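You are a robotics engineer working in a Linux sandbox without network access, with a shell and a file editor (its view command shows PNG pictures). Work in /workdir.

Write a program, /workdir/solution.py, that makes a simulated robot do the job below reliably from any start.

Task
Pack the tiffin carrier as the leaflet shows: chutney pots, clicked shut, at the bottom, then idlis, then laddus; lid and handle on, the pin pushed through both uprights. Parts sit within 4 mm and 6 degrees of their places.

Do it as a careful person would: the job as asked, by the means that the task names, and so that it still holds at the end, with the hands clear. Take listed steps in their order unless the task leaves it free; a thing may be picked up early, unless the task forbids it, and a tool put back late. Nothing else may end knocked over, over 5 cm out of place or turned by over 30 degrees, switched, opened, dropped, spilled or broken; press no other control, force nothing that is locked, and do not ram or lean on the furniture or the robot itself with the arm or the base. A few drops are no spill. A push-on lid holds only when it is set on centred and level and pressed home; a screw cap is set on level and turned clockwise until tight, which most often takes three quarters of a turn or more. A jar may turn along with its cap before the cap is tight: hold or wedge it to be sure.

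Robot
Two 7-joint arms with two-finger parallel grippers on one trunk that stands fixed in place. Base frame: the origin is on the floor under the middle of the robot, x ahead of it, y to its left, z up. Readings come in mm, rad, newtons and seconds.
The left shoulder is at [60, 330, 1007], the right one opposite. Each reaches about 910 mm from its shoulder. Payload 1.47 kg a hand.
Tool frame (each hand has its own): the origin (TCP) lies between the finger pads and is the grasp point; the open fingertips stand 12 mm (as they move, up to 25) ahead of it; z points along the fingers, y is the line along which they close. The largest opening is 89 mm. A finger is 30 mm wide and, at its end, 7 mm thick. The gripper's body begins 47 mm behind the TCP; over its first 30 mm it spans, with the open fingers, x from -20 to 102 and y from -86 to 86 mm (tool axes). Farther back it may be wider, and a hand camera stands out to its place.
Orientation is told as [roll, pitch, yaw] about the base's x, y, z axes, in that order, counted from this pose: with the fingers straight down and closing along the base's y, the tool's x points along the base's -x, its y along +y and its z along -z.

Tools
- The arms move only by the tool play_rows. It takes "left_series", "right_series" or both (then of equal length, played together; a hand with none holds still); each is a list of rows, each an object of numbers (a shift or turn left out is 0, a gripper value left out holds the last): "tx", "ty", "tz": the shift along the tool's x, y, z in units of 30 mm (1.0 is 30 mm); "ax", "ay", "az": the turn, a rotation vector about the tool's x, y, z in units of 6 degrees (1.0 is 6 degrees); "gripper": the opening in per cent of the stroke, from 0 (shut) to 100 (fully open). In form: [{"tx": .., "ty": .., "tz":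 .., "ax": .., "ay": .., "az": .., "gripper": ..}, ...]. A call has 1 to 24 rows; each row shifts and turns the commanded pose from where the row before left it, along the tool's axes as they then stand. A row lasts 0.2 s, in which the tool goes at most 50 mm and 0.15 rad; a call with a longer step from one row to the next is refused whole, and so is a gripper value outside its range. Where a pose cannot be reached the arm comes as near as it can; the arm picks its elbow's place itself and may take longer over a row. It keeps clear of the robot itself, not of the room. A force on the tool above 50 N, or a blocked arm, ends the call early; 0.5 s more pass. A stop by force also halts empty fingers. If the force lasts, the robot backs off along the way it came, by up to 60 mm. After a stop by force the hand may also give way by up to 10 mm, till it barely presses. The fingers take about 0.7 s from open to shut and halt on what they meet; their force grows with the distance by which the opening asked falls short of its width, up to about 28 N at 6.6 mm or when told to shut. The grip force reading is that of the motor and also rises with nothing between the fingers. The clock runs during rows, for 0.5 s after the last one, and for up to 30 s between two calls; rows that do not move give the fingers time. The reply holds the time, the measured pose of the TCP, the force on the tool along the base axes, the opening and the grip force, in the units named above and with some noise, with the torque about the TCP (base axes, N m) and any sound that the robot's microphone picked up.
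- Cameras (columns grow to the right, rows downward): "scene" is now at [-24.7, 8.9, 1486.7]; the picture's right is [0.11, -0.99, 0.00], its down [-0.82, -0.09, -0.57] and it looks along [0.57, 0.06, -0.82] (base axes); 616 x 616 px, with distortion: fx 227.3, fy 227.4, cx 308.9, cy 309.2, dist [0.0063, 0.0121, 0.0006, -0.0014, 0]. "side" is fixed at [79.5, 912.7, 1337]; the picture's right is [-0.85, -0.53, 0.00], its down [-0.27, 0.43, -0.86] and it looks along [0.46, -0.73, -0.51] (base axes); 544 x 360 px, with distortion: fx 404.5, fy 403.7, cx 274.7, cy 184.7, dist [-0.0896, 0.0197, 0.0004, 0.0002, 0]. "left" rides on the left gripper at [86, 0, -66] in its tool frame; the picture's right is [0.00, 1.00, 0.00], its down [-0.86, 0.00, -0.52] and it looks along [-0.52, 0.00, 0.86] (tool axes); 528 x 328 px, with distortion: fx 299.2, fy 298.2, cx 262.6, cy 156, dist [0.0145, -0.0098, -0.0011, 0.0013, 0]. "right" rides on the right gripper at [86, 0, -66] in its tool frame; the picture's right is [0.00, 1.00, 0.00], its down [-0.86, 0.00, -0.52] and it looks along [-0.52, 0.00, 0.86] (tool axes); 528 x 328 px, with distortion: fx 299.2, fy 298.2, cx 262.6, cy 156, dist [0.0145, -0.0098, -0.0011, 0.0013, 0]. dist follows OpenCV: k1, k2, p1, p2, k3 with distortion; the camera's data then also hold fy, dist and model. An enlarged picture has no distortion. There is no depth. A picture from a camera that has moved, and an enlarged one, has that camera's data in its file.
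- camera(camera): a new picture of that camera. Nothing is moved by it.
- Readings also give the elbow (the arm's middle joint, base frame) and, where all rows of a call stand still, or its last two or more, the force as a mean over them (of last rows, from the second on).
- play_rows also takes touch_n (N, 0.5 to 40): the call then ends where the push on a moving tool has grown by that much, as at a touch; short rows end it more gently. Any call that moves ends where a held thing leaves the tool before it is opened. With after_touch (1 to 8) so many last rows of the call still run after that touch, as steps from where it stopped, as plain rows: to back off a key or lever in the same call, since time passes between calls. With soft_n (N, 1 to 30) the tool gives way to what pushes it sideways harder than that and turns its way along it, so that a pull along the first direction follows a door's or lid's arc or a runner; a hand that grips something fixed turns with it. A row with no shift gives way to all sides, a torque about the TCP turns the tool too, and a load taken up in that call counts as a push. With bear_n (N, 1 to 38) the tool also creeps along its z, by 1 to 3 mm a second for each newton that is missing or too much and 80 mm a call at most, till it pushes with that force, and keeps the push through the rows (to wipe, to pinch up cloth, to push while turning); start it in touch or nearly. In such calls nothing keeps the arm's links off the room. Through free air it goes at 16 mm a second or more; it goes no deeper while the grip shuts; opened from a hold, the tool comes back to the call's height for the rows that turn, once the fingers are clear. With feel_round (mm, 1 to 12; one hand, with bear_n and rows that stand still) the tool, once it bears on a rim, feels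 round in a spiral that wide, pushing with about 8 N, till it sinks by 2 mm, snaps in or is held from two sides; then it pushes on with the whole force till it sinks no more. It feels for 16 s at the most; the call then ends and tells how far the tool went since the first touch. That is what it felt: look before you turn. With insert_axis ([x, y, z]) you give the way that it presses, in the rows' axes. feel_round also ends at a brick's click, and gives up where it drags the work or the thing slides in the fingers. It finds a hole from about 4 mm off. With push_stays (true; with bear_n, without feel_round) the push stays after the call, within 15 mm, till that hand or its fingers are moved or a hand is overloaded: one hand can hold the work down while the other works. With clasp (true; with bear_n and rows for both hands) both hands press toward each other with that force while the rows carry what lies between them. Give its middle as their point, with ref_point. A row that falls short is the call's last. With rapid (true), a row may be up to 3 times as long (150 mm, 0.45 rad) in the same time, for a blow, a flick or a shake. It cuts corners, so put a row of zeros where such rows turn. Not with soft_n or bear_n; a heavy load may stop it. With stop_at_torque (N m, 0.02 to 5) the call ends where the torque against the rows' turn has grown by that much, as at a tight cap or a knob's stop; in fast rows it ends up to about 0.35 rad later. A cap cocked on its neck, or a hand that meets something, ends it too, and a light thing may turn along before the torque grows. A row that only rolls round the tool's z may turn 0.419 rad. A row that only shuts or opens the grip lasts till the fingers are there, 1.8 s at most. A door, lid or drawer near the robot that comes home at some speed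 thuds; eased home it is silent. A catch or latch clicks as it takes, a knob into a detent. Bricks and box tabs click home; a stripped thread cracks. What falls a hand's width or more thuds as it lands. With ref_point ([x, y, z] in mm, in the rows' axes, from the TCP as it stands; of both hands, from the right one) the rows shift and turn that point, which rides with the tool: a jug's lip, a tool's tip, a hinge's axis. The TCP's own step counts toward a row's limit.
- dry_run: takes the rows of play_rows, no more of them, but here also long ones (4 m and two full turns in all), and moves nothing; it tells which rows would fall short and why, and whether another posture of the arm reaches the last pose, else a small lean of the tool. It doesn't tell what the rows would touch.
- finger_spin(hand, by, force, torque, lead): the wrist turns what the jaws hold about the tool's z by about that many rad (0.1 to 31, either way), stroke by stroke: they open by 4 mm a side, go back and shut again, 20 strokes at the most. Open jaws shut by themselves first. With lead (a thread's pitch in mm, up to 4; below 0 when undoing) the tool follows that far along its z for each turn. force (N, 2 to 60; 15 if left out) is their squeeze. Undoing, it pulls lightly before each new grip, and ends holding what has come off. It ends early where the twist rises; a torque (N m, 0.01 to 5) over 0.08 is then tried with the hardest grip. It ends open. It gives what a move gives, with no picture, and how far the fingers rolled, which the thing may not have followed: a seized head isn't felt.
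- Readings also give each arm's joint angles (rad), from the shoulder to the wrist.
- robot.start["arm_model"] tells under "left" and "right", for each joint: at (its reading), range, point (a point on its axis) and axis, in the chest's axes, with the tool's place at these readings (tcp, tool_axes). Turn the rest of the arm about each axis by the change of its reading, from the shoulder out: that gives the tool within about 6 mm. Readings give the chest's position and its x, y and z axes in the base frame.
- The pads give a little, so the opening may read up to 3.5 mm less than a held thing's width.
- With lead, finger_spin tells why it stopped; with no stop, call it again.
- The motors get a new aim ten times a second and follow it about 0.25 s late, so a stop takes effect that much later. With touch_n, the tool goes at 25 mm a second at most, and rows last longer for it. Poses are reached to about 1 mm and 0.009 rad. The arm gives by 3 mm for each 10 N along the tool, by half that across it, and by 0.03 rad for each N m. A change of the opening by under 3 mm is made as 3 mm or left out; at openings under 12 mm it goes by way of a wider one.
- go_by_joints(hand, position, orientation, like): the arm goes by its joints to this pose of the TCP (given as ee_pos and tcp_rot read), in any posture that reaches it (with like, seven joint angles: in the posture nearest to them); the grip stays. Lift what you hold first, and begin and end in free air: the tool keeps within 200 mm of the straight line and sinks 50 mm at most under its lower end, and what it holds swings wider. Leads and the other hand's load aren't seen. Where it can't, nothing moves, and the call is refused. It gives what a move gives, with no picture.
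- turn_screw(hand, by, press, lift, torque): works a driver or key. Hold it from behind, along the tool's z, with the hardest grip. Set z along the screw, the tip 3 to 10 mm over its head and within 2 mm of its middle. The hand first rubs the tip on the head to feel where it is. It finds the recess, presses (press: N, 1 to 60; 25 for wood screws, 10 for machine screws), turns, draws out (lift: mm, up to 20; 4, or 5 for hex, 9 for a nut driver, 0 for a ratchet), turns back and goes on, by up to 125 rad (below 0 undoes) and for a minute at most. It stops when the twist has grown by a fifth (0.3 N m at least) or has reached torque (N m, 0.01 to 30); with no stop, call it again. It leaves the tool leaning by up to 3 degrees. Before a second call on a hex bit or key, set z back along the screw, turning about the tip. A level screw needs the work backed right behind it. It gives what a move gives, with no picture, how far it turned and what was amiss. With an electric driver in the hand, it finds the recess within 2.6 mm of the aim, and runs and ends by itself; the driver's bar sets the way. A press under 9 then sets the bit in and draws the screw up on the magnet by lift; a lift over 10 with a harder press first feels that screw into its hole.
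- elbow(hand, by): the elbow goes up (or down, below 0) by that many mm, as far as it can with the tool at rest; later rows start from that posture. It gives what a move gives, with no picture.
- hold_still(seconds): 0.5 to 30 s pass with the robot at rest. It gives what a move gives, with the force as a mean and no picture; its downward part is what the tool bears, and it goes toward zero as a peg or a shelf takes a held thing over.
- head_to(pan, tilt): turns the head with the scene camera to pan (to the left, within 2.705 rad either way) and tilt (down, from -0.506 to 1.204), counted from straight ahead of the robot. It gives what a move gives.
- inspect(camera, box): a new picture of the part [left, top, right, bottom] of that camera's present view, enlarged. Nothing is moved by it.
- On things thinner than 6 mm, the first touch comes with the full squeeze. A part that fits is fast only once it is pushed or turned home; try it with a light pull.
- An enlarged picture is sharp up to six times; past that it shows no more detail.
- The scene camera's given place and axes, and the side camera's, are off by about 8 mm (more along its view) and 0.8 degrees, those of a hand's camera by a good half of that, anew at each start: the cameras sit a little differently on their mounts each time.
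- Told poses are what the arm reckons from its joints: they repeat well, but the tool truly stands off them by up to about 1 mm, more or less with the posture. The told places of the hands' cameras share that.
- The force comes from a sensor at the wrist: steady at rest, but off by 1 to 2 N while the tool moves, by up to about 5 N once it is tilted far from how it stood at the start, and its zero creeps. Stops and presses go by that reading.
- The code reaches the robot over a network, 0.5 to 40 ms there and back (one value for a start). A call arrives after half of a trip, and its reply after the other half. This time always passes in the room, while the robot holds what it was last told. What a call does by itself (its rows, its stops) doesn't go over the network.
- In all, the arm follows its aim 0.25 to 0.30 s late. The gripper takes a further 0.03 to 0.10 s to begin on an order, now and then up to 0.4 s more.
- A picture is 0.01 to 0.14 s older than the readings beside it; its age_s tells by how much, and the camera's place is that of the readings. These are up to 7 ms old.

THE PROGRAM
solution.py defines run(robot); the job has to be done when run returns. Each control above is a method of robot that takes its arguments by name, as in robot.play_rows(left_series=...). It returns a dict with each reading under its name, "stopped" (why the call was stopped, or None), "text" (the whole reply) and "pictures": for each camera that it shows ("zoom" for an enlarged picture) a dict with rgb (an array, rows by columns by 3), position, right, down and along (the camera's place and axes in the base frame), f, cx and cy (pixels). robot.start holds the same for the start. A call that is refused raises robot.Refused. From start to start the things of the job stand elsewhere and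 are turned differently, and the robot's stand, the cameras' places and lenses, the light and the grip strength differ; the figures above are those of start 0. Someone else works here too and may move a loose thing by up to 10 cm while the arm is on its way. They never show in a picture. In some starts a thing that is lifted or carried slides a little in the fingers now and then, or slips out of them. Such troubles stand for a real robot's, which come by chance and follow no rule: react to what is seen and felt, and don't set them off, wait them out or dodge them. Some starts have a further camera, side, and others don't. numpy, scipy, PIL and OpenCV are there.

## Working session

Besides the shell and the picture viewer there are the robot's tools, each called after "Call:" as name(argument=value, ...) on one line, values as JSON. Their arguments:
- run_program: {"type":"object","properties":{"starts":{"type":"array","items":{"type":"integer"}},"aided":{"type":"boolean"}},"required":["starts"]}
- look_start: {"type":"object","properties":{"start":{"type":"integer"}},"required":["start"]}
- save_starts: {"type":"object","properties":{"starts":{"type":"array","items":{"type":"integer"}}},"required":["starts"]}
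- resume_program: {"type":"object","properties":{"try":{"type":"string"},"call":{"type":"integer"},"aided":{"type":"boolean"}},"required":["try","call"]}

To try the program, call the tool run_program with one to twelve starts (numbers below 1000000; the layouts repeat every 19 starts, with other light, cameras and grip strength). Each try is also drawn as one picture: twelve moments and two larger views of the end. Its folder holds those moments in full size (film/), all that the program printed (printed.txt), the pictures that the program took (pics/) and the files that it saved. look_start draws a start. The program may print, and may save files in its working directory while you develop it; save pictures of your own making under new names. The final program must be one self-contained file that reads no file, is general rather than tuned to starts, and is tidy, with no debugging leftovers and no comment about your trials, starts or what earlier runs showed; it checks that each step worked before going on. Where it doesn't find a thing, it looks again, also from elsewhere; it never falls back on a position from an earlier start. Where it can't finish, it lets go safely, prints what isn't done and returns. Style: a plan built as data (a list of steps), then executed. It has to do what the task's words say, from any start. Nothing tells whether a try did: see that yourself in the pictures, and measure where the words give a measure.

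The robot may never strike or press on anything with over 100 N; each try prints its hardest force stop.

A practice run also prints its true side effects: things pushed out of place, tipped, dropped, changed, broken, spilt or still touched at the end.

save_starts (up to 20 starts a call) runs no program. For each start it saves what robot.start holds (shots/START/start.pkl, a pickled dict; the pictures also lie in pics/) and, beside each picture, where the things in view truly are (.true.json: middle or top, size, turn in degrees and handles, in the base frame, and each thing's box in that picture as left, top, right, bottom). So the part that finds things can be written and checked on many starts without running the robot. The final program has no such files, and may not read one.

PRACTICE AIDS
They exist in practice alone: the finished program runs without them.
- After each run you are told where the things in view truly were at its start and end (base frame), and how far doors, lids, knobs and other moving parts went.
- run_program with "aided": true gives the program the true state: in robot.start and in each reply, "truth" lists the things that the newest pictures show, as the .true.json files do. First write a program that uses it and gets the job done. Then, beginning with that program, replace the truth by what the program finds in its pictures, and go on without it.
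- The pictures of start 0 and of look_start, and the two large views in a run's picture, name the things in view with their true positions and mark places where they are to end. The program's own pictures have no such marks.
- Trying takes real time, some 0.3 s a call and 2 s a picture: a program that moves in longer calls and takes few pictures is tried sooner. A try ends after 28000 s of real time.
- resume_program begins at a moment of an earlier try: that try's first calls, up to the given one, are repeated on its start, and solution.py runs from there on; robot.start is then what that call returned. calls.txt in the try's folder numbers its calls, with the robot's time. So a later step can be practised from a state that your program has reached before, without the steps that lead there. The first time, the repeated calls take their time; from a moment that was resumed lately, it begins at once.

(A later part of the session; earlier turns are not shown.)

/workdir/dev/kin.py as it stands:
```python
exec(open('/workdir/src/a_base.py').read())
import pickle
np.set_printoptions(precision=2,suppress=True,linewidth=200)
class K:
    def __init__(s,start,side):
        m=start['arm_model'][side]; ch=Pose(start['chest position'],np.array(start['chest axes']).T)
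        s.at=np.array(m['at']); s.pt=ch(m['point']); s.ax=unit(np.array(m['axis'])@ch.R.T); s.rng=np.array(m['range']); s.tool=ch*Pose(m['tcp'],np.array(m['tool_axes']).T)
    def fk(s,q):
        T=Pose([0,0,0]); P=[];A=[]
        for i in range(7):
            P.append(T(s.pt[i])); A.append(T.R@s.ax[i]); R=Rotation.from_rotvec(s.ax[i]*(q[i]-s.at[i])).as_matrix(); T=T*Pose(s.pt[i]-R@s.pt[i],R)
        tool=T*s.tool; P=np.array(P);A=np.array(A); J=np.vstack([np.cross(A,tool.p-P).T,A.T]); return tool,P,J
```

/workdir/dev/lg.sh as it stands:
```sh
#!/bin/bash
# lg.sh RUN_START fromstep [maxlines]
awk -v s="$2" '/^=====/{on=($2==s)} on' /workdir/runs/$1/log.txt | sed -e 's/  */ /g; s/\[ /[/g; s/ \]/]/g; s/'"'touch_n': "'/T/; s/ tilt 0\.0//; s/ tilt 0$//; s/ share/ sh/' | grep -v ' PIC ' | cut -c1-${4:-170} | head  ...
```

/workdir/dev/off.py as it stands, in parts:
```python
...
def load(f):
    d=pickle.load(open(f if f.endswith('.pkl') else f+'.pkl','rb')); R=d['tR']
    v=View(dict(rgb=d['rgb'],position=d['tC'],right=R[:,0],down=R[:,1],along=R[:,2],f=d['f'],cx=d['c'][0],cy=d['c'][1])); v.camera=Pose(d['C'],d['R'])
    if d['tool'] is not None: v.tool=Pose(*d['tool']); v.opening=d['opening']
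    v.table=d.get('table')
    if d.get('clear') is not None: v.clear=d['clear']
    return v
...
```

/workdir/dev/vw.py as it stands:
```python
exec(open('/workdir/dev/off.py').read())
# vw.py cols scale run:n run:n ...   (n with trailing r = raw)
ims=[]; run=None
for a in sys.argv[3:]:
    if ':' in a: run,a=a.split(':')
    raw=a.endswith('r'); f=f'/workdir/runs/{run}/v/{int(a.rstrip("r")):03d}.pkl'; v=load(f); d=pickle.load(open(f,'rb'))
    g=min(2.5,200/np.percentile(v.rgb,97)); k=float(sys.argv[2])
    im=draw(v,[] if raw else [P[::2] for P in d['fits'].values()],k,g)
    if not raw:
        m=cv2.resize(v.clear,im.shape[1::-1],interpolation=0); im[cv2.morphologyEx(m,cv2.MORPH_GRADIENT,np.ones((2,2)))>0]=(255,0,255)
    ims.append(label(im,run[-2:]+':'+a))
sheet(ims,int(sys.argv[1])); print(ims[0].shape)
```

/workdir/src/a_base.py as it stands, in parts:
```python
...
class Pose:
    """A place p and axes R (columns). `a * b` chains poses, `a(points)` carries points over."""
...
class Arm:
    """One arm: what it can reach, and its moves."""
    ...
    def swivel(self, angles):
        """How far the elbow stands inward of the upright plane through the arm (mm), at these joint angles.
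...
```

```bash
cd /workdir; dev/lg.sh 040_start46 0 200 200 | tail -32 | grep -v hold | head -30; grep -n leant runs/040_start4[16]/log.txt | cut -c1-260; python3 - <<'P'
import pickle
for s in (46,41):
    d=pickle.load(open(f'/workdir/runs/040_start{s}/state01.pkl','rb')); print(s,d['top'].min(0),d['top'].max(0))
P
```

```text
64 play l 19 t 84.3 [645.2 295.1 1007.9] [-180. -0.1 0.] F [-0.1 -0.2 0.2] w 60.0 0.0 E220,332,1258 
67 play l 5 t 87.0 [542.4 294.6 1011.8] [-180. 19.8 -0.4] F [-0.2 -0.3 0.3] w 60.0 0.1 E48,321,1304 
70 play l 18 t 92.2 [524. 284.1 1011.6] [59.6 20.2 -0.1] F [0. -0.1 0.1] w 60.0 0.0 E143,331,1293 
73 play l 5 t 94.9 [474.4 200. 1000.2] [60.2 -0.1 -0.1] F [-0.1 -0.2 0.2] w 60.0 0.1 E70,323,1304 
 fit outline [472.2 392.3 994.5] yaw 119.8 tilt 0.2 d [0.1 0.6 -0.3] sup 0.99 sh 1.00 
 fit outline [474.6 390.4 999.7] yaw 119.8 tilt 0.2 d [0. -0. 0.] sup 0.98 sh 1.00 
76 play l 10 t 100.2 [380.4 340.4 1200.2] [120.1 0.2 -0.2] F [0.1 -0.5 0.2] w 60.0 0.1 E-13,331,1294 
77 play r 11 t 103.0 [474.6 -80.1 999.5] [-60.1 0.4 -0.5] F [0.1 0.2 -0.2] w 60.0 0.1 E111,-292,1298 
82 play r 5 t 106.7 [523.2 -164.2 1012.3] [-60. 20.1 -0.1] F [-0.1 0.3 -0.3] w 60.0 0.1 E144,-287,1289 
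85 play r 19 t 112.1 [645.3 -176.2 1008.] [-180. -0.1 0.2] F [0.4 0.5 -0.2] w 60.0 0.1 E222,-209,1226 
88 play r 5 t 114.8 [542.8 -174.5 1012.1] [-179.9 20.2 0.1] F [1.2 0.7 -1.] w 60.0 0.1 E98,-382,1297 
91 play r 19 t 120.2 [523.7 -186.7 1011.8] [60.1 20.1 0.4] F [0.2 1.1 -0.4] w 60.0 0.1 E153,-209,1262 
94 play r 5 t 122.8 [474.6 -270.8 999.4] [60.1 -0.1 0.2] F [0.5 -0.1 -0.7] w 60.0 0.1 E80,-425,1288 
97 play r 1 t 124.7 [474.4 -270.4 1024.7] [60.1 -0.1 0.2] F [0.2 0.7 -0.5] w 60.0 0.0 E77,-428,1287 
98 go_b r 0 {'hand': 'right', 'position': [474.4, -270.4, 1024.7], 'orientation': [0.004, -0.002, 1.049], 'like': [-2.640999999999998, 0.2005941141849891, 2.8110083216585973, 2.086397369508018, -0.062
 fit outline [475.8 -80.6 997.3] yaw 119.8 tilt 0.5 d [-0.6 0.3 0.4] sup 0.87 sh 1.00 
 fit outline [474.4 -80.4 999.5] yaw 119.8 tilt 0.5 d [-0.1 -0.1 0.] sup 0.90 sh 1.00 
99 play r 11 t 130.1 [380.6 -340.2 1200.7] [120. -0.2 -0.2] F [0.4 0.2 -0.7] w 60.0 0.1 E7,-438,1279 
100 play r 1 t 131.0 [380.9 -339.8 1225.5] [119.9 -0.2 -0.2] F [0.3 0.5 -0.4] w 60.0 0.1 E17,-425,1286 
101 go_b r 0 {'hand': 'right', 'position': [380.9, -339.8, 1225.5], 'orientation': [-0.003, -0.003, 2.093], 'like': [-3.0689999999999973, 0.3759347017222486, 3.0676342803188095, 1.6581458817271386, -0
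runs/040_start41/log.txt:720:440 go_b r 0 {'hand': 'right', 'position': [239.3, -102.7, 1046.8], 'orientation': [-0.002, 0.347, 2.827], 'like': [1.1097836368727563, -0.7183807877204177, 0.04912877229615332, 2.472974917814948, -0.3238425983466236, 1.36161817841
runs/040_start41/log.txt:726:444 play r 22  t 684.6 [ 246.7 -103.6 1012.6] [170.4  17.1   0.6] F [0.3 1.2 0.3] w 56.8 0.1 E-53,-448,1255 ['the right upper arm leant on something, up to 54 N', 'stopped in row 12 the arm was blocked (upper arm on something']
runs/040_start46/log.txt:62:47 play r 19  t 64.5 [ 533.1 -167.  1011.4] [-69.8  17.9   0.4] F [ 0.3 -0.4 -0.2] w 60.0 0.1 E188,-453,1246 ['the right forearm leant on something, up to 62 N', 'stopped in row 19 the arm was blocked (forearm on something o']
runs/040_start46/log.txt:65:48 play r 10  t 66.6 [ 441.8 -269.6 1125.1] [-99.9   7.3   0.5] F [ 0.2 -0.1 -0.5] w 60.0 0.1 E63,-479,1264 ['the right upper arm leant on something, up to 15 N', 'stopped in row 8 the arm was blocked; the commanded pose is n']
runs/040_start46/log.txt:68:49 play r 5  t 68.5 [ 430.1 -282.  1137.1] [-103.7    5.2    0.5] F [ 0.2  0.  -0.4] w 60.0 0.1 E48,-468,1270 ['the right upper arm leant on something, up to 48 N', 'stopped in row 3 the arm was blocked (upper arm on something ']
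46 [ 352.         -492.          739.94939734] [996.         752.         739.94939734]
41 [ 208.         -488.          739.80203223] [904.         752.         739.80203223]
```

```bash
cd /workdir; grep -v -e PIC -e hold runs/040_start41/log.txt | awk '$1>=436 && $1<=448' | sed 's/  */ /g' | cut -c1-250; sed -n '/^1 /,/^4 /p' runs/040_start46/log.txt | cut -c1-200; dev/lg.sh 040_start41 20 12
```

```text
438 play r 11 t 672.5 [ 238.6 -102.6 1021.6] [162. 20.1 0. ] F [0.1 1. 0.5] w 88.7 0.1 E-112,-406,1236 
439 play r 1 t 673.2 [ 239.3 -102.7 1046.8] [162. 19.9 -0.1] F [0.1 0.7 0.2] w 88.7 0.1 E-112,-405,1237 
440 go_b r 0 {'hand': 'right', 'position': [239.3, -102.7, 1046.8], 'orientation': [-0.002, 0.347, 2.827], 'like': [1.1097836368727563, -0.7183807877204177, 0.04912877229615332, 2.472974917814948, -0.3238425983466236, 1.3616181784124533, 1.5247024974
441 play r 8 t 676.7 [ 344.5 -281.3 1021.7] [120. 19.9 -0.1] F [0.1 0.9 0.8] w 88.7 0.0 E-71,-415,1260 
444 play r 22 t 684.6 [ 246.7 -103.6 1012.6] [170.4 17.1 0.6] F [0.3 1.2 0.3] w 56.8 0.1 E-53,-448,1255 ['the right upper arm leant on something, up to 54 N', 'stopped in row 12 the arm was blocked (upper arm on something']
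445 play r 12 t 687.7 [ 379.8 -340.5 1200. ] [119.8 0. -0.1] F [-0.2 1.3 0.5] w 56.8 0.1 E-9,-387,1291 
1 play r 8  t 2.2 [ 329.3 -561.  1264. ] [ -5.4 -10.1  -6.8] F [ 0.2  0.5 -0.5] w 88.8 0.1 E38,-261,1295 
2 play r 19  t 6.6 [ 380.  -339.2 1200. ] [120.   -0.1   0. ] F [ 0.1  0.3 -0.5] w 88.8 0.1 E-5,-276,1292 
3 play l 19  t 10.9 [ 379.7  340.1 1199.1] [120.    0.3  -0.1] F [ 0.1 -0.1  0. ] w 88.8 0.0 E3,430,1281 
4 play l 1  t 11.7 [ 379.3  340.5 1225.1] [119.9   0.1  -0.1] F [-0.3  0.2  0.3] w 88.8 0.0 E12,420,1287 
===== 20 push the pin through try 0 call 671 t 1057.6 cpu 93
 plan pin [245. -207.8 755.8] ('right', array([-91.2, -10. , -10.]), array([-89.9, -10. , -10.]), np.float64(4.9)) 0.1 s
672 play r 7 t 1060.0 [494.4 40.5 1025.3] [-89.9 -10.1 -10.2] F [-0.2 1.8 0.1] w 60.0 0.0 E226,-196,1214 
673 hold [-0.3, -0.2, -0.8] 0.1 [-0.5, 1.3, 0.4] 0.1 
 fit lid [491.7 124.8 874.8] yaw 164.8 d [0.3 0.4 0.] sup 0.89 sh 0.11 ERR lid [-0.3 -1.2 -0.2] 3
!!! TROUBLE the carrier is not where it was
===== 20 push the pin through try 1 call 674 t 1061.0 cpu 93
675 play r 13 t 1064.3 [379. -340.1 1199.8] [-120.2 0.3 0.4] F [-0.5 1.4 0.8] w 60.0 0.0 E-13,-366,1293 
 fit lid [493.4 125.4 874.8] yaw 164.8 d [-0.3 0.6 0.] sup 0.76 sh 0.23 ERR lid [1.4 -0.6 -0.2] 3
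 fit upright [492.6 125.3 739.8] yaw -90.8 d [-0.4 -0.3 0.] sup 0.54 sh 0.22 ERR frame [0.6 0.3 -0.2] -1
 plan pin [245. -207.4 755.8] ('right', array([-91.4, -10. , -10.]), array([-90.8, -10. , -10.]), np.float64(4.8)) 0.1 s
679 play r 13 t 1072.0 [492.7 40.3 1025.5] [-91. -9.9 -10.1] F [-0.8 1.5 0.3] w 60.0 0.0 E225,-198,1216 
```

```bash
cd /workdir; grep -v -e PIC -e hold runs/040_start46/log.txt | awk '$1>=28 && $1<=50' | sed 's/  */ /g' | cut -c1-130;  python3 - <<'P'
import pickle,numpy as np
np.set_printoptions(precision=2,suppress=True,linewidth=200)
for run,a,b in (('040_start46',28,52),('040_start41',425,446)):
    K=pickle.load(open(f'/workdir/runs/{run}/kin.pkl','rb'))
    for c in K['calls']:
        if a<=c['n']<=b and c['h']=='right': print(c['n'],c['name'][:4],np.array(c['q']),np.array(c['elbow']).round(),np.array(c['p']).round())
print(K['start']['arm_model']['right']['range'])
P
python3 dev/vw.py 3 1.0 040_start41:674 677 681 2>&1 | tail -1
```

```text
29 play l 5 t 39.1 [ 474.4 390.1 1000.1] [-60. 0.1 0.2] F [ 0.1 -0.1 0.3] w 60.0 0.1 E54,339,1304 
32 play l 11 t 44.8 [ 380.2 340.5 1200.3] [-120. -0.2 0. ] F [0. 0. 0.1] w 60.0 0.0 E-11,354,1295 
33 play r 10 t 47.4 [ 474.5 -270.5 1000.3] [60. -0.3 0.1] F [-0.2 0.3 -0.4] w 60.0 0.1 E50,-276,1300 
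38 play r 5 t 51.2 [ 523.4 -186.3 1012.4] [60.2 20.2 -0.1] F [-0.2 0.7 -0.3] w 60.0 0.1 E208,-339,1263 
41 play r 18 t 56.5 [ 542.9 -175.1 1011.9] [-179.9 19.9 -0.1] F [ 0.9 0. -0.9] w 60.0 0.0 E60,-282,1301 
44 play r 5 t 59.2 [ 645.5 -174.8 1008.7] [-179.9 0. 0. ] F [-0.1 0.9 0. ] w 60.0 0.0 E258,-351,1228 
47 play r 19 t 64.5 [ 533.1 -167. 1011.4] [-69.8 17.9 0.4] F [ 0.3 -0.4 -0.2] w 60.0 0.1 E188,-453,1246 ['the right forearm leant 
48 play r 10 t 66.6 [ 441.8 -269.6 1125.1] [-99.9 7.3 0.5] F [ 0.2 -0.1 -0.5] w 60.0 0.1 E63,-479,1264 ['the right upper arm leant
49 play r 5 t 68.5 [ 430.1 -282. 1137.1] [-103.7 5.2 0.5] F [ 0.2 0. -0.4] w 60.0 0.1 E48,-468,1270 ['the right upper arm leant on
50 play r 5 t 70.0 [ 379.7 -340.2 1200.3] [-119.9 0.1 0. ] F [ 0. 0.2 -0.3] w 60.0 0.0 E21,-464,1270 
33 play [-0.69 -0.27  0.76  2.15  0.2   1.2   2.07] [  51. -276. 1300.] [ 474. -270. 1000.]
38 play [-0.36  0.41  0.97  1.54 -0.48  1.7   2.73] [ 209. -340. 1264.] [ 523. -186. 1012.]
41 play [-0.56 -0.2   0.86  2.17  0.07  0.78  0.28] [  60. -283. 1301.] [ 543. -175. 1012.]
44 play [-0.3   0.61  0.85  1.28 -0.45  1.45  0.5 ] [ 258. -351. 1228.] [ 646. -175. 1009.]
47 play [-1.06  0.62  1.57  1.81 -0.32  1.29 -1.35] [ 188. -453. 1246.] [ 533. -167. 1011.]
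48 play [-1.82  0.63  2.29  1.92 -0.37  1.57 -0.86] [  63. -480. 1264.] [ 442. -270. 1125.]
49 play [-1.93  0.6   2.37  1.91 -0.35  1.61 -0.84] [  48. -469. 1270.] [ 430. -282. 1137.]
50 play [-2.08  0.62  2.51  1.75 -0.37  1.89 -0.64] [  21. -464. 1270.] [ 380. -340. 1200.]
51 play [-2.05  0.57  2.5   1.64 -0.36  1.96 -0.66] [  32. -454. 1276.] [ 380. -340. 1225.]
52 go_b [-2.66  0.42  2.81  1.66 -0.14  1.87 -0.92] [   2. -379. 1295.] [ 380. -340. 1225.]
434 play [ 0.34 -0.27  0.26  2.22  0.07  1.2   1.05] [  27. -327. 1303.] [ 382.  -98. 1000.]
435 play [ 0.23 -0.27  0.16  2.22  0.05  1.19  1.07] [  30. -328. 1303.] [ 422. -172. 1000.]
438 play [ 0.55 -0.84  0.47  2.56  0.02  1.24  1.2 ] [-112. -407. 1237.] [ 239. -103. 1022.]
439 play [ 0.53 -0.84  0.45  2.48  0.01  1.3   1.18] [-112. -405. 1238.] [ 239. -103. 1047.]
440 go_b [ 0.93 -0.75  0.17  2.48 -0.23  1.34  1.42] [ -44. -456. 1256.] [ 239. -105. 1050.]
441 play [ 0.55 -0.73 -0.08  2.54 -0.41  1.34  1.63] [ -71. -415. 1260.] [ 344. -281. 1022.]
444 play [ 0.87 -0.76  0.17  2.58 -0.17  1.2   1.23] [ -53. -449. 1255.] [ 247. -104. 1013.]
445 play [ 0.5  -0.47 -0.34  1.77 -0.15  1.81  1.2 ] [  -9. -387. 1291.] [ 380. -340. 1200.]
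[[-3.05433, 3.05433], [-2.02458, 2.05949], [-3.05433, 3.05433], [-0.05236, 3.15905], [-3.05433, 3.05433], [-1.65806, 3.10669], [-3.05433, 3.05433]]
(328, 528, 3)
```

View /tmp/a.png

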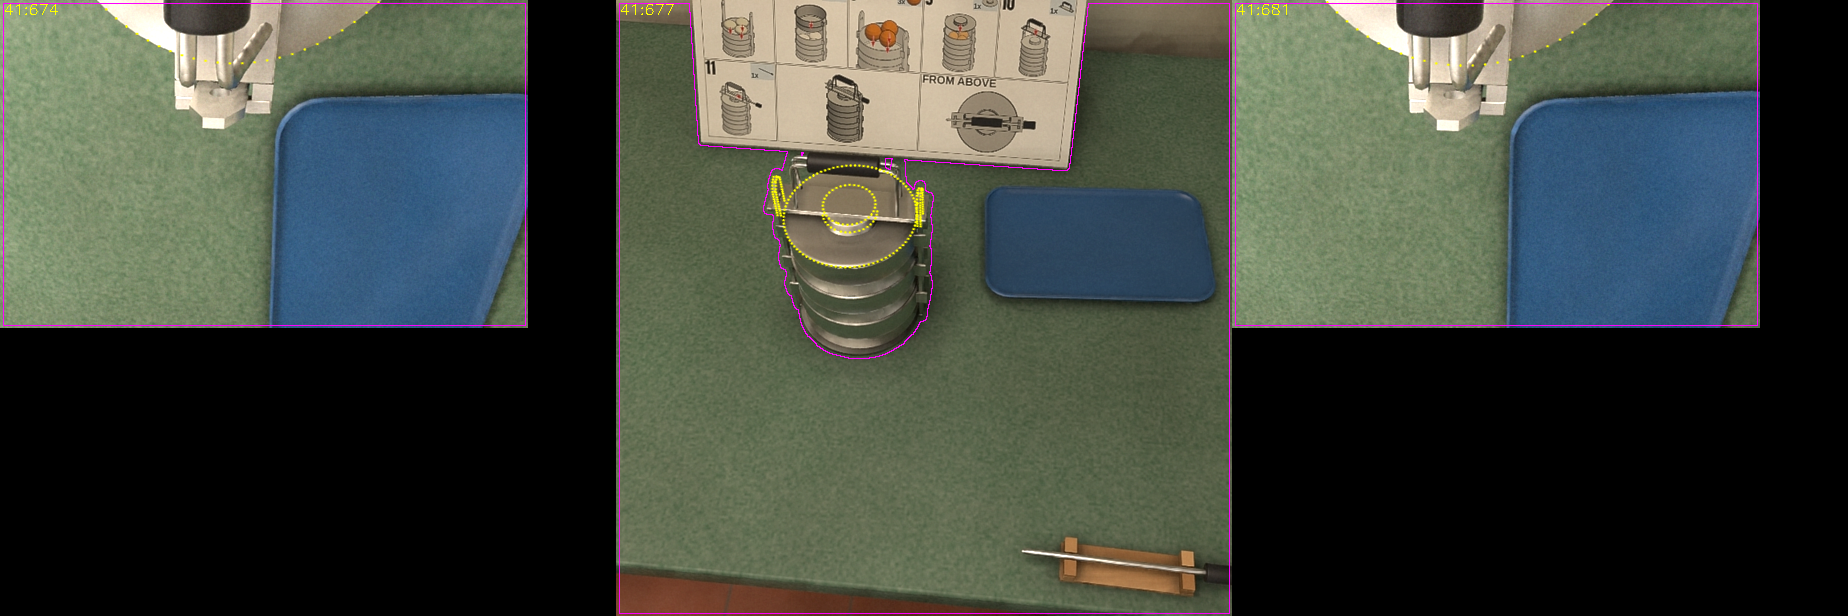

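```bash
cd /workdir; cat dev/k2.py | head -30; cat > /tmp/k3.py <<'P'
exec(open('/workdir/dev/off.py').read())
np.set_printoptions(precision=2,suppress=True,linewidth=200)
def mk(run,side):
    K=pickle.load(open(f'/workdir/runs/{run}/kin.pkl','rb'))
    class R: start=K['start']
    a=Arm(R,dict(K['start']),side); m=K['start']['arm_model'][side]
    ch=Pose(K['start']['chest position'],np.array(K['start']['chest axes']).T)
    a.tool0=ch*Pose(m['tcp'],np.array(m['tool_axes']).T)
    return a,[c for c in K['calls'] if c['h']==side]
def fk(a,q):
    link,lines=Pose([0,0,0]),[]
    for angle,(at,point,axis) in zip(q,a.joints):
        lines.append((link(point),link.R@axis)); turn=Rotation.from_rotvec(axis*(angle-at)).as_matrix(); link=link*Pose(point-turn@point,turn)
    P,A=np.moveaxis(lines,1,0); T=link*a.tool0
    return T,np.vstack([np.cross(A,T.p-P).T/1000,A.T]),P
def sim(a,q,rows,W=np.ones(7)):
    q=np.array(q,float); T=fk(a,q)[0]
    for r in rows:
        T=T*Pose(30*np.array([r.get(k,0) for k in('tx','ty','tz')]),Rotation.from_rotvec(6*np.array([r.get(k,0) for k in('ax','ay','az')]),degrees=True).as_matrix())
        for _ in range(3):
            N,J,P=fk(a,q); e=np.r_[(T.p-N.p)/1000,Rotation.from_matrix(T.R@N.R.T).as_rotvec()]
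            q=q+W*(np.linalg.pinv(J*W)@e)
    return q
if __name__=='__main__':
  a,C=mk('040_start46','right')
  for b,c in zip(C[:14],C[1:15]):
    if c['rows']:
        q=sim(a,b['q'],c['rows']); print(c['n'],len(c['rows']),np.array(c['q']),q,'swivel was %.0f is %.0f sim %.0f'%tuple(a.swivel(x)[0] for x in (b['q'],c['q'],q)),fk(a,c['q'])[2][3].round(),c['elbow'])
  a,C=mk('040_start41','right')
  for b,c in zip(C[:44],C[1:45]):
    if c['rows'] and len(c['rows'])>4:
        q=sim(a,b['q'],c['rows']); print(c['n'],len(c['rows']),np.array(c['q']),q,'swivel was %.0f is %.0f sim %.0f'%tuple(a.swivel(x)[0] for x in (b['q'],c['q'],q)))
P
python3 /tmp/k3.py
```

```text
exec(open('/workdir/dev/kin.py').read())
import sys
d=pickle.load(open(f'/workdir/runs/{sys.argv[1]}/kin.pkl','rb')); side=sys.argv[2]; k=K(d['start'],side); o=[c for c in d['calls'] if c['h']==side and int(sys.argv[3])<=c['n']<=int(sys.argv[4])]
for a,b in zip(o[:1]+o,o):
    a['q'],b['q']=np.array(a['q']),np.array(b['q']); t,P,J=k.fk(b['q']); _,_,Jm=k.fk((a['q']+b['q'])/2); n=np.linalg.svd(Jm/np.array([500,500,500,1,1,1])[:,None])[2][-1]; n*=np.sign(n[0]); dq=b['q']-a['q']
    S=P[1]; out=unit((P[4]-S)*[1,1,0]); acr=np.cross(UP,out)
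    print(b['n'],b['name'][:4],np.degrees(b['q']).round(0).astype(int),t.p.round().astype(int),tool_angles(t).round().astype(int),'E',np.round(b['elbow']).astype(int),'W',P[4].round().astype(int),'acr %.0f'%(acr@(b['elbow']-S)),'null %.1f'%np.degrees(n@dq),(b['stopped'] or '')[:20])
2 19 [-0.49 -0.45  0.3   1.77  0.14  1.81  0.86] [-0.49 -0.46  0.3   1.77  0.14  1.8   0.86] swivel was 40 is 54 sim 54 [  -6. -277. 1292.] [-5.9, -276.8, 1292.1]
33 10 [-0.69 -0.27  0.76  2.15  0.2   1.2   2.07] [-0.68 -0.26  0.75  2.14  0.19  1.2   2.08] swivel was 54 is 55 sim 53 [  51. -276. 1299.] [50.9, -276.0, 1300.2]
38 5 [-0.36  0.41  0.97  1.54 -0.48  1.7   2.73] [-0.41  0.43  1.03  1.54 -0.5   1.7   2.75] swivel was 55 is -65 sim -70 [ 209. -341. 1264.] [208.9, -339.9, 1263.9]
41 18 [-0.56 -0.2   0.86  2.17  0.07  0.78  0.28] [-0.58 -0.21  0.88  2.16  0.07  0.78  0.27] swivel was -65 is 44 sim 46 [  60. -283. 1301.] [60.0, -282.8, 1301.1]
44 5 [-0.3   0.61  0.85  1.28 -0.45  1.45  0.5 ] [-0.32  0.62  0.88  1.28 -0.46  1.45  0.51] swivel was 44 is -65 sim -67 [ 258. -351. 1228.] [258.0, -351.0, 1228.1]
47 19 [-1.06  0.62  1.57  1.81 -0.32  1.29 -1.35] [-1.02  0.67  1.56  1.77 -0.32  1.37 -1.49] swivel was -65 is -137 sim -142 [ 188. -453. 1246.] [188.2, -453.0, 1246.2]
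48 10 [-1.82  0.63  2.29  1.92 -0.37  1.57 -0.86] [-2.06  0.63  2.5   1.75 -0.38  1.9  -0.63] swivel was -137 is -150 sim -140 [  63. -480. 1264.] [63.0, -479.9, 1264.3]
49 5 [-1.93  0.6   2.37  1.91 -0.35  1.61 -0.84] [-2.03  0.64  2.49  1.75 -0.39  1.9  -0.61] swivel was -150 is -139 sim -145 [  48. -469. 1270.] [48.1, -468.8, 1270.1]
50 5 [-2.08  0.62  2.51  1.75 -0.37  1.89 -0.64] [-2.08  0.62  2.51  1.75 -0.37  1.89 -0.64] swivel was -139 is -139 sim -138 [  21. -464. 1270.] [21.1, -464.0, 1270.1]
51 1 [-2.05  0.57  2.5   1.64 -0.36  1.96 -0.66] [-2.06  0.57  2.5   1.64 -0.35  1.95 -0.66] swivel was -139 is -127 sim -126 [  32. -454. 1276.] [32.0, -454.0, 1276.0]
77 11 [-2.   -0.04  2.52  1.9   0.03  1.21 -1.58] [-2.37 -0.03  2.91  1.91  0.01  1.2  -1.56] swivel was -54 is 6 sim 2 [ 110. -293. 1298.] [111.1, -292.0, 1298.0]
82 5 [-2.3  -0.17  2.43  1.76  0.44  1.41 -2.07] [-2.25 -0.18  2.38  1.75  0.45  1.42 -2.08] swivel was 6 is 25 sim 29 [ 144. -287. 1289.] [144.0, -287.1, 1289.1]
85 19 [-2.3  -0.62  2.25  1.28  0.47  1.46 -0.  ] [-2.3  -0.61  2.26  1.28  0.46  1.45  0.  ] swivel was 25 is 68 sim 67 [ 222. -210. 1226.] [222.0, -209.9, 1226.0]
32 11 [ 0.6  -0.25  0.07  2.21  0.01  1.18 -1.43] [ 0.6  -0.25  0.06  2.2   0.02  1.18 -1.44] swivel was -32 is 5 sim 5
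37 5 [ 0.49 -0.2  -0.23  2.14  0.3   1.3  -1.93] [ 0.5  -0.21 -0.24  2.15  0.3   1.3  -1.92] swivel was 5 is -14 sim -15
40 19 [ 0.33  0.11 -0.02  1.79  0.    1.24  0.3 ] [ 0.34  0.11 -0.03  1.79  0.    1.24  0.31] swivel was -14 is 1 sim 1
43 5 [ 0.4  -0.45  0.04  2.45 -0.17  0.83  0.54] [ 0.37 -0.45  0.07  2.45 -0.16  0.83  0.52] swivel was 1 is 7 sim 11
46 18 [ 0.05 -0.06  0.43  1.95 -0.16  1.54  2.6 ] [ 0.06 -0.05  0.42  1.94 -0.16  1.54  2.6 ] swivel was 7 is 6 sim 6
49 5 [ 0.   -0.55  0.15  2.44  0.08  1.24  2.19] [-0.   -0.55  0.16  2.44  0.09  1.24  2.2 ] swivel was 6 is 30 sim 32
52 10 [ 0.18 -0.43 -0.14  1.77 -0.06  1.79  1.09] [ 0.18 -0.43 -0.14  1.77 -0.06  1.8   1.08] swivel was 30 is -25 sim -25
172 21 [ 0.95  0.77  0.45  1.02 -0.32  1.41  0.03] [ 0.97  0.76  0.42  1.03 -0.29  1.41  0.02] swivel was -25 is -31 sim -29
173 6 [ 0.93  0.85  0.41  1.28 -0.35  1.07  0.07] [ 0.92  0.86  0.42  1.27 -0.36  1.08  0.07] swivel was -31 is -42 sim -42
176 10 [ 0.94  0.93  0.39  1.31 -0.38  0.97  0.09] [ 0.93  0.93  0.39  1.3  -0.38  0.97  0.09] swivel was -42 is -43 sim -43
178 5 [ 0.93  0.86  0.41  1.27 -0.35  1.09  0.07] [ 0.92  0.85  0.41  1.29 -0.35  1.07  0.07] swivel was -43 is -41 sim -42
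179 6 [ 0.96  0.76  0.43  1.03 -0.29  1.41  0.02] [ 0.96  0.77  0.44  1.02 -0.3   1.42  0.02] swivel was -41 is -30 sim -31
180 12 [ 0.68  0.65  0.16  1.16 -0.1   1.33  0.83] [ 0.68  0.66  0.16  1.14 -0.11  1.35  0.83] swivel was -30 is -12 sim -12
185 5 [ 0.68  0.72  0.15  1.35 -0.12  1.08  0.85] [ 0.68  0.72  0.15  1.35 -0.12  1.08  0.85] swivel was -12 is -14 sim -15
193 14 [ 0.68  0.79  0.14  1.39 -0.13  0.97  0.85] [ 0.68  0.8   0.14  1.39 -0.13  0.95  0.86] swivel was -15 is -15 sim -15
201 7 [ 0.68  0.8   0.14  1.39 -0.12  0.96  0.85] [ 0.68  0.79  0.14  1.37 -0.12  0.97  0.85] swivel was -16 is -15 sim -15
203 5 [ 0.68  0.73  0.15  1.35 -0.11  1.07  0.84] [ 0.68  0.73  0.15  1.35 -0.11  1.07  0.84] swivel was -15 is -14 sim -15
205 14 [ 0.68  0.79  0.14  1.36 -0.12  1.    0.84] [ 0.68  0.8   0.14  1.37 -0.12  0.98  0.84] swivel was -14 is -15 sim -15
212 7 [ 0.68  0.79  0.14  1.37 -0.12  0.99  0.84] [ 0.68  0.77  0.14  1.35 -0.12  1.    0.84] swivel was -15 is -15 sim -14
213 5 [ 0.68  0.72  0.14  1.33 -0.11  1.1   0.84] [ 0.68  0.72  0.15  1.32 -0.11  1.11  0.84] swivel was -15 is -14 sim -14
214 5 [ 0.68  0.66  0.15  1.14 -0.09  1.34  0.83] [ 0.68  0.66  0.15  1.14 -0.09  1.34  0.83] swivel was -14 is -11 sim -11
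215 5 [ 0.83  0.33  0.1   1.54 -0.35  1.09  1.06] [ 0.83  0.33  0.1   1.54 -0.35  1.08  1.05] swivel was -11 is -6 sim -6
218 15 [ 0.43 -0.46 -0.3   1.77 -0.13  1.81  1.17] [ 0.45 -0.46 -0.31  1.77 -0.14  1.81  1.19] swivel was -6 is -55 sim -57
323 14 [ 0.57  0.6  -0.12  1.24  0.07  1.31  0.07] [ 0.61  0.6  -0.18  1.25  0.11  1.3   0.05] swivel was -55 is 10 sim 15
324 6 [ 0.59  0.71 -0.14  1.45  0.11  1.    0.05] [ 0.57  0.7  -0.11  1.45  0.09  1.    0.06] swivel was 10 is 15 sim 12
327 10 [ 0.59  0.79 -0.13  1.48  0.12  0.89  0.04] [ 0.59  0.79 -0.13  1.48  0.12  0.89  0.04] swivel was 15 is 15 sim 16
```

```bash
cd /workdir; grep -n '=====' runs/040_start46/log.txt | sed -n 8,20p; awk '/^===== 8 /{on=1} on' runs/040_start46/log.txt | grep -v -e PIC -e hold | sed -e 's/  */ /g' | cut -c1-150 | sed -n 24,48p
```

```text
263:===== 4 pack pot 2 try 0 call 169 t 262.8 cpu 33
312:===== 5 pack pot 3 try 0 call 195 t 304.8 cpu 37
323:===== 5 pack pot 3 try 1 call 200 t 315.7 cpu 41
384:===== 6 click on cap 1 try 0 call 234 t 374.6 cpu 52
445:===== 7 click on cap 2 try 0 call 268 t 423.1 cpu 56
505:===== 8 click on cap 3 try 0 call 301 t 468.6 cpu 59
567:===== 5 pack pot 3 try 2 call 334 t 514.5 cpu 63
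621:===== 5 pack pot 3 try 3 call 367 t 559.2 cpu 64
685:===== 5 pack pot 3 try 4 call 408 t 623.1 cpu 73
749:===== 5 pack pot 3 try 5 call 449 t 688.1 cpu 81
800:===== 5 pack pot 3 try 6 call 473 t 734.1 cpu 92
325 play l 4 t 502.7 [536.7 119.7 798.1] [-121.8 -7.9 0.7] F [ 0.2 -0.6 16.3] w 50.0 28.1 E245,350,1239 
326 play l 4 t 504.0 [536.5 119.9 798. ] [-121.8 -7.9 0.8] F [ 0.7 -0.3 17.5] w 50.0 27.8 E245,350,1239 
327 play l 4 t 505.4 [536.1 120. 797.2] [-121.8 -7.8 0.9] F [ 1.6 -0.3 19.1] w 50.0 27.7 E245,350,1239 ['heard: snap']
328 play l 7 t 507.4 [536.6 119.9 797.9] [-121.7 -8. -0.1] F [ 0.1 0.3 -0.3] w 50.0 27.7 E246,349,1238 
329 play l 2 t 508.6 [536.6 119.9 798. ] [-121.7 -8. -0.1] F [0.2 0.2 0.3] w 53.5 0.1 E246,349,1238 
330 play l 5 t 510.1 [536.6 120. 853.3] [-121.7 -8. 0. ] F [0.3 0.2 0.2] w 53.5 0.0 E219,345,1258 
331 play l 5 t 511.7 [536.6 119.6 959.9] [-121.7 -8. -0.1] F [0.4 0.1 0. ] w 53.5 0.0 E180,338,1278 
332 play l 6 t 513.5 [ 545.1 131.7 1024.4] [-119.8 19.9 0.1] F [0.3 0.4 0.2] w 88.8 0.0 E159,310,1287 
 fit rim [549.2 139.4 743.9] yaw 88.4 tilt 0.0 d [-0.2 0.1 0. ] sup 0.90 share 1.00 ERR tin [ 0.2 -0.6 -0.1] 0 tilt 0
 fit upright [548.8 138.1 739.9] yaw -91.4 tilt 0.0 d [ 0.1 -0.5 0. ] sup 0.80 share 1.00 ERR frame [-0.2 -0.9 -0.1] 1 tilt 0
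 fit pot [532.6 101.1 747.9] yaw 163.9 tilt 0.0 d [-3.7 -4.1 0. ] sup 0.32 share 0.26 ERR pot [ -1.4 -14.9 -0.1] -16 tilt 0
 check pack pot 3 seen [11.7 5.8 0. ] TRUE [-2.1 -0.5 0. ] yaw -88.0 tilt 0 FAR
 fit cap [579.8 138.7 772.9] yaw -31.3 tilt 0.0 d [-0.5 0.1 0. ] sup 0.73 share 1.00 ERR pot [ 0.8 -0.3 24.9] 21 tilt 0
 check click on cap 1 seen [1. 0. 0.] TRUE [ 0.4 1. -25. ] yaw 40.0 tilt 0 
 fit cap [535.8 165. 772.9] yaw -61.3 tilt 0.0 d [ 0.2 -0.9 0. ] sup 0.83 share 1.00 ERR pot [ 0.8 -1. 24.9] 52 tilt 0
 check click on cap 2 seen [-0.7 -0.5 0. ] TRUE [ 0.8 -0.3 -25. ] yaw -21.0 tilt 0 
 fit cap [534.7 115.3 772.9] yaw 58.5 tilt 0.0 d [0.8 0.9 0. ] sup 0.86 share 0.90 ERR pot [ 0.7 -0.7 24.9] 59 tilt 0
 CHECK click on cap 3 seen [-1.5 0.1 0. ] TRUE [ -2.1 -0.5 -25. ] yaw -88.0 tilt 0 
===== 5 pack pot 3 try 2 call 334 t 514.5 cpu 63
335 play l 8 t 517.1 [ 550.4 129.8 1023.9] [-80. 20.3 0. ] F [0.3 0.2 0.4] w 88.8 0.1 E222,292,1254 
 fit rim [549.3 139.9 743.9] yaw 88.5 tilt 0.0 d [-0.4 -0. 0. ] sup 0.90 share 1.00 ERR tin [ 0.3 -0.1 -0.1] 1 tilt 0
 fit upright [549. 138.3 739.9] yaw -91.5 tilt 0.0 d [ 0.1 -0.3 0. ] sup 0.81 share 1.00 ERR frame [-0. -0.7 -0.1] 1 tilt 0
 fit cap [579.7 139.2 772.9] yaw -31.4 tilt 0.0 d [-0.2 0.2 0. ] sup 0.85 share 0.99 ERR pot [ 0.7 0.2 24.9] 21 tilt 0
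 check click on cap 1 seen [0.9 0.1 0. ] TRUE [ 0.4 1. -25. ] yaw 40.0 tilt 0 
 fit cap [535.8 165.4 772.9] yaw -61.4 tilt 0.0 d [-0.1 -0.5 0. ] sup 0.88 share 1.00 ERR pot [ 0.8 -0.6 24.9] 52 tilt 0
```

```bash
cd /workdir; dev/lg.sh 040_start48 20 200 150 | grep -v -e 'play l' | sed -n 10,75p
```

```text
618 play r 14 t 937.8 [427.2 -332.9 823.] [-89.7 -0.2 -0.3] F [1.2 -0.1 -0.6] w 33.5 0.1 E90,-333,1303 
619 hold [-0.3, 0.3, 0.4] 0.0 [1.4, -0.1, -0.6] 0.0 
 fit pin [426.2 -325.4 756.6] yaw 91.0 d [-0.5 0.3 0.] sup 0.82 sh 0.62 ERR pin [-1.1 0.1 8.6] -87 tilt 90
621 play r 10 {T4.0} t 942.2 [425.5 -330.9 768.7] [-89.1 -0.2 -0.2] F [1.1 0. -0.7] w 33.5 0.0 E137,-326,1295 
 short 0.1
622 play r 2 t 943.3 [425.4 -330.9 768.7] [-89.1 -0.2 -0.2] F [1.1 -0.1 -0.6] w 16.0 26.9 E137,-326,1295 
623 play r 5 t 944.9 [425.4 -330.8 823.7] [-89.2 -0.2 -0.2] F [1. -0.1 -1.3] w 16.0 26.5 E87,-334,1303 
624 play r 7 t 946.8 [425.7 -330.8 992.4] [-89.1 -0.2 -0.2] F [1. -0.1 -0.9] w 15.6 27.2 E5,-345,1299 
625 play r 14 t 950.2 [518.7 -145.3 993.] [-90.4 -0.1 -0.3] F [0.7 0. -1.] w 15.6 27.3 E128,-303,1296 
626 play r 4 t 951.5 [517.9 -145.3 915.5] [-90.3 -0.1 -0.1] F [1.1 -0.2 -1.] w 15.6 26.4 E146,-298,1289 
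628 hold [-0.6, 0.9, 0.6] 0.0 [0.9, -0.3, -1.1] 26.8 
 fit lid [519.3 98.6 875.6] yaw 179.7 d [-0.1 0.2 0.] sup 0.70 sh 0.62 ERR lid [-0.7 0.6 0.6] 90
 fit upright [519. 98.6 740.6] yaw -93.6 d [-0.2 0. 0.] sup 0.28 sh 0.35 ERR frame [-1. 0.6 0.6] -3
 fit upright [519. 98.6 739.7] yaw -90.3 d [-0.1 -0.1 -0.9] sup 0.44 sh 1.00 ERR frame [-1. 0.6 -0.3] 1
 fit shaft [518.6 -139.9 905.6] yaw 89.9 tilt 1.0 d [0.3 -0.2 -0.8] sup 0.74 sh 0.77 ERR pin [0.7 -0.4 11.9] -73 tilt 90
632 play r 1 t 959.4 [517.2 -142.8 912.1] [-90.3 -1.2 0.1] F [0.9 -0.2 -0.9] w 15.6 26.6 E146,-296,1290 
633 hold [-0.6, 0.1, 0.4] 0.0 [0.9, 0.0, -0.9] 27.1 
634 play r 24 {T2.5} t 961.8 [517.9 -136.5 912.2] [-90.4 -1.1 0.1] F [1. -1.3 -0.8] w 15.6 27.1 E149,-295,1289 ['stopped in row 4 ']
635 hold [-0.6, 0.2, 0.3] 0.1 [1.0, -0.8, -0.7] 26.8 
636 play r 24 {T2.5} t 963.8 [517.8 -136.5 912.7] [-90.4 -1.2 -0.4] F [0.9 -1.1 -0.5] w 15.6 27.0 E151,-295,1288 ['stopped in row 3 ']
637 hold [-0.6, 0.2, 0.3] 0.2 [0.9, -0.8, -0.8] 27.0 
638 play r 24 {T2.5} t 965.9 [517.1 -136.4 912.5] [-90.4 -1.2 -0.4] F [1.1 -1.1 -0.7] w 15.6 27.3 E149,-294,1288 ['stopped in row 3 ']
639 hold [-0.6, 0.2, 0.3] 0.0 [0.9, -0.7, -0.9] 27.1 
640 play r 24 {T2.5} t 968.1 [517.1 -136.2 910.9] [-90.9 -0.7 0.1] F [1. -0.8 -1.] w 15.6 27.0 E148,-294,1289 ['stopped in row 3 ']
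641 hold [-0.7, 0.2, 0.3] 0.1 [1.0, -0.5, -1.1] 26.7 
642 play r 24 {T2.5} t 970.1 [517.2 -136.1 912.4] [-90.4 -1.2 -0.2] F [0.8 -0.6 -0.7] w 15.6 27.0 E149,-295,1288 ['stopped in row 3 ']
643 hold [-0.7, 0.0, 0.3] 0.1 [0.7, -0.5, -0.9] 26.8 
644 play r 24 {T2.5} t 972.2 [518.2 -136.1 912.9] [-90.4 -1.2 -0.2] F [0.7 -0.7 -0.8] w 15.6 26.4 E151,-294,1288 ['stopped in row 3 ']
645 hold [-0.7, 0.2, 0.3] 0.0 [0.7, -0.2, -1.0] 27.0 
646 play r 1 t 974.0 [517.7 -142.4 911.7] [-90.4 -1.2 -0.2] F [1.2 -0.2 -1.1] w 15.6 27.3 E149,-295,1288 
648 hold [-0.8, 1.0, 0.4] 0.0 [1.1, -0.3, -0.9] 26.7 
 fit lid [520. 98.5 875.6] yaw 179.7 d [0.2 0.4 0.] sup 0.71 sh 0.63 ERR lid [0. -0.5 0.6] 90
 fit upright [519.3 97.3 740.6] yaw -92.2 d [-0.6 -1.3 0.] sup 0.66 sh 0.23 ERR frame [-0.7 -1.7 0.6] -2
 fit upright [517. 97.2 742.2] yaw -92.8 d [-2.3 -0. 1.6] sup 0.55 sh 1.00 ERR tin [-3. -0.8 -1.8] -3
 fit shaft [517.8 -137.7 902.] yaw 89.6 tilt 0.5 d [-0.3 -0.6 0.3] sup 0.64 sh 0.77 ERR pin [0.4 -1.2 12.3] 31 tilt 89
652 play r 4 t 981.9 [504.5 -143.3 915.1] [-92.5 -0.9 -0.2] F [0.9 -0.3 -1.1] w 15.6 26.8 E136,-299,1292 
654 hold [-1.0, 0.8, 0.6] 0.1 [1.0, -0.3, -1.2] 26.8 
 fit lid [519.9 98.7 875.6] yaw 177.6 d [-0.1 0.7 0.] sup 0.70 sh 0.63 ERR lid [-0.1 -0.3 0.6] 88
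 fit upright [518.7 97.1 740.6] yaw -92.8 d [-0.5 -0.4 0.] sup 0.67 sh 0.22 ERR frame [-1.3 -1.9 0.6] -3
 fit upright [516.8 97.2 742.8] yaw -92.9 d [-1.9 0.1 2.2] sup 0.54 sh 1.00 ERR tin [-3.2 -0.8 -1.2] -3
 fit shaft [504.9 -140.1 905.5] yaw 86.9 tilt 0.5 d [-0. -1.2 2.] sup 0.38 sh 0.76 ERR pin [-0.1 -1.7 10.9] 78 tilt 90
658 play r 1 t 990.8 [504.8 -142.2 914.3] [-93. 0.1 -0.4] F [0.8 -0.3 -1.1] w 15.6 26.9 E136,-299,1292 
659 hold [-0.8, 0.2, 0.5] 0.0 [0.9, -0.3, -1.2] 26.7 
660 play r 24 {T2.5} t 993.8 [505. -131.5 914.6] [-93.1 0. -0.4] F [1.1 -0.9 -1.2] w 15.6 26.6 E139,-297,1292 ['stopped in row 7 ']
661 hold [-0.8, 0.2, 0.5] 0.0 [0.9, -0.7, -1.2] 26.9 
662 play r 24 {T2.5} t 995.9 [505.5 -131.5 914.4] [-93. 0.1 -0.2] F [1. -1. -0.7] w 15.6 26.8 E139,-297,1292 ['stopped in row 3 ']
663 hold [-0.5, 0.3, 0.5] 0.0 [1.0, -0.6, -0.9] 26.3 
664 play r 24 {T2.5} t 998.0 [505.3 -131.5 914.8] [-93. 0. -0.2] F [1.2 -0.8 -1.1] w 15.6 27.3 E139,-297,1292 ['stopped in row 3 ']
665 hold [-0.6, 0.3, 0.5] 0.1 [1.1, -0.7, -1.0] 26.5 
666 play r 24 {T2.5} t 1000.1 [505.2 -131.5 914.7] [-93. 0.1 -0.2] F [1.1 -0.9 -0.8] w 15.6 27.4 E139,-297,1292 ['stopped in row 3 ']
667 hold [-0.7, 0.3, 0.6] 0.1 [1.0, -0.5, -1.0] 26.8 
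668 play r 24 {T2.5} t 1002.2 [505.1 -131.5 914.5] [-92.6 0.1 -0.2] F [1. -1. -0.7] w 15.6 26.8 E139,-297,1292 ['stopped in row 3 ']
669 hold [-0.6, 0.3, 0.4] 0.0 [1.0, -0.6, -0.9] 27.1 
670 play r 24 {T2.5} t 1004.3 [504.9 -131.4 914.1] [-92.8 0. -0.2] F [1.1 -0.8 -1.1] w 15.6 27.0 E139,-297,1292 ['stopped in row 3 ']
671 hold [-0.7, 0.2, 0.4] 0.0 [1.0, -0.4, -1.1] 26.8 
672 play r 1 t 1006.1 [504.8 -141.6 914.7] [-93.1 0. -0.2] F [0.8 -0.4 -1.2] w 15.6 27.0 E136,-300,1293 
674 hold [-0.9, 0.9, 0.6] 0.0 [0.8, -0.2, -1.1] 26.7 
 fit lid [520. 98.6 875.6] yaw 177.0 d [0. -0. 0.] sup 0.72 sh 0.63 ERR lid [-1. -0.4 0.6] 87
 fit upright [518.5 97. 740.6] yaw -92.9 d [-0.3 -0.1 0.] sup 0.61 sh 0.22 ERR frame [-1.5 -2. 0.6] -3
 fit upright [516.9 97.2 742.7] yaw -92.8 d [-1.5 0.2 2.1] sup 0.55 sh 1.00 ERR tin [-3.1 -0.8 -1.3] -3
 fit shaft [504.8 -138. 905.6] yaw 86.6 tilt 0.4 d [-0.4 0.5 0.5] sup 0.58 sh 0.77 ERR pin [0.3 -1.7 12.1] -63 tilt 90
678 play r 1 t 1013.5 [506.4 -142.9 914.3] [-92.7 0. -0.2] F [0.9 -0.5 -1.3] w 15.6 26.8 E138,-300,1293 
679 hold [-0.7, 0.1, 0.4] 0.1 [0.8, -0.5, -1.2] 26.5 
680 play r 24 {T2.5} t 1016.5 [506.2 -131.5 913.5] [-92.7 -0.5 -0.1] F [1.1 -1.3 -0.9] w 15.6 26.9 E142,-297,1291 ['stopped in row 8 ']
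681 hold [-0.7, 0.2, 0.3] 0.0 [0.9, -0.9, -1.0] 26.5 
682 play r 24 {T2.5} t 1018.7 [505.9 -131.1 914.1] [-92.7 -0.5 -0.1] F [0.8 -0.8 -1.2] w 15.6 26.9 E141,-297,1291 ['stopped in row 3 ']
```

```bash
cd /workdir; cat dev/vw.py; grep 'PIC [ls]' runs/040_start48/log.txt | tail -22 | tr '\n' ' '; python3 dev/vw.py 2 1.6 040_start48:629 631 649 651 2>&1 | tail -1
```

```text
exec(open('/workdir/dev/off.py').read())
# vw.py cols scale run:n run:n ...   (n with trailing r = raw)
ims=[]; run=None
for a in sys.argv[3:]:
    if ':' in a: run,a=a.split(':')
    raw=a.endswith('r'); f=f'/workdir/runs/{run}/v/{int(a.rstrip("r")):03d}.pkl'; v=load(f); d=pickle.load(open(f,'rb'))
    g=min(2.5,200/np.percentile(v.rgb,97)); k=float(sys.argv[2])
    im=draw(v,[] if raw else [P[::2] for P in d['fits'].values()],k,g)
    if not raw:
        m=cv2.resize(v.clear,im.shape[1::-1],interpolation=0); im[cv2.morphologyEx(m,cv2.MORPH_GRADIENT,np.ones((2,2)))>0]=(255,0,255)
    ims.append(label(im,run[-2:]+':'+a))
sheet(ims,int(sys.argv[1])); print(ims[0].shape)
631 PIC scene 649 PIC left 651 PIC scene 655 PIC left 657 PIC scene 675 PIC left 677 PIC scene 695 PIC left 697 PIC scene 722 PIC scene 723 PIC scene 724 PIC scene 741 PIC left 743 PIC scene 752 PIC scene 759 PIC left 761 PIC scene 762 PIC scene 763 PIC scene 764 PIC scene 767 PIC left 769 PIC scene (525, 845, 3)
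```

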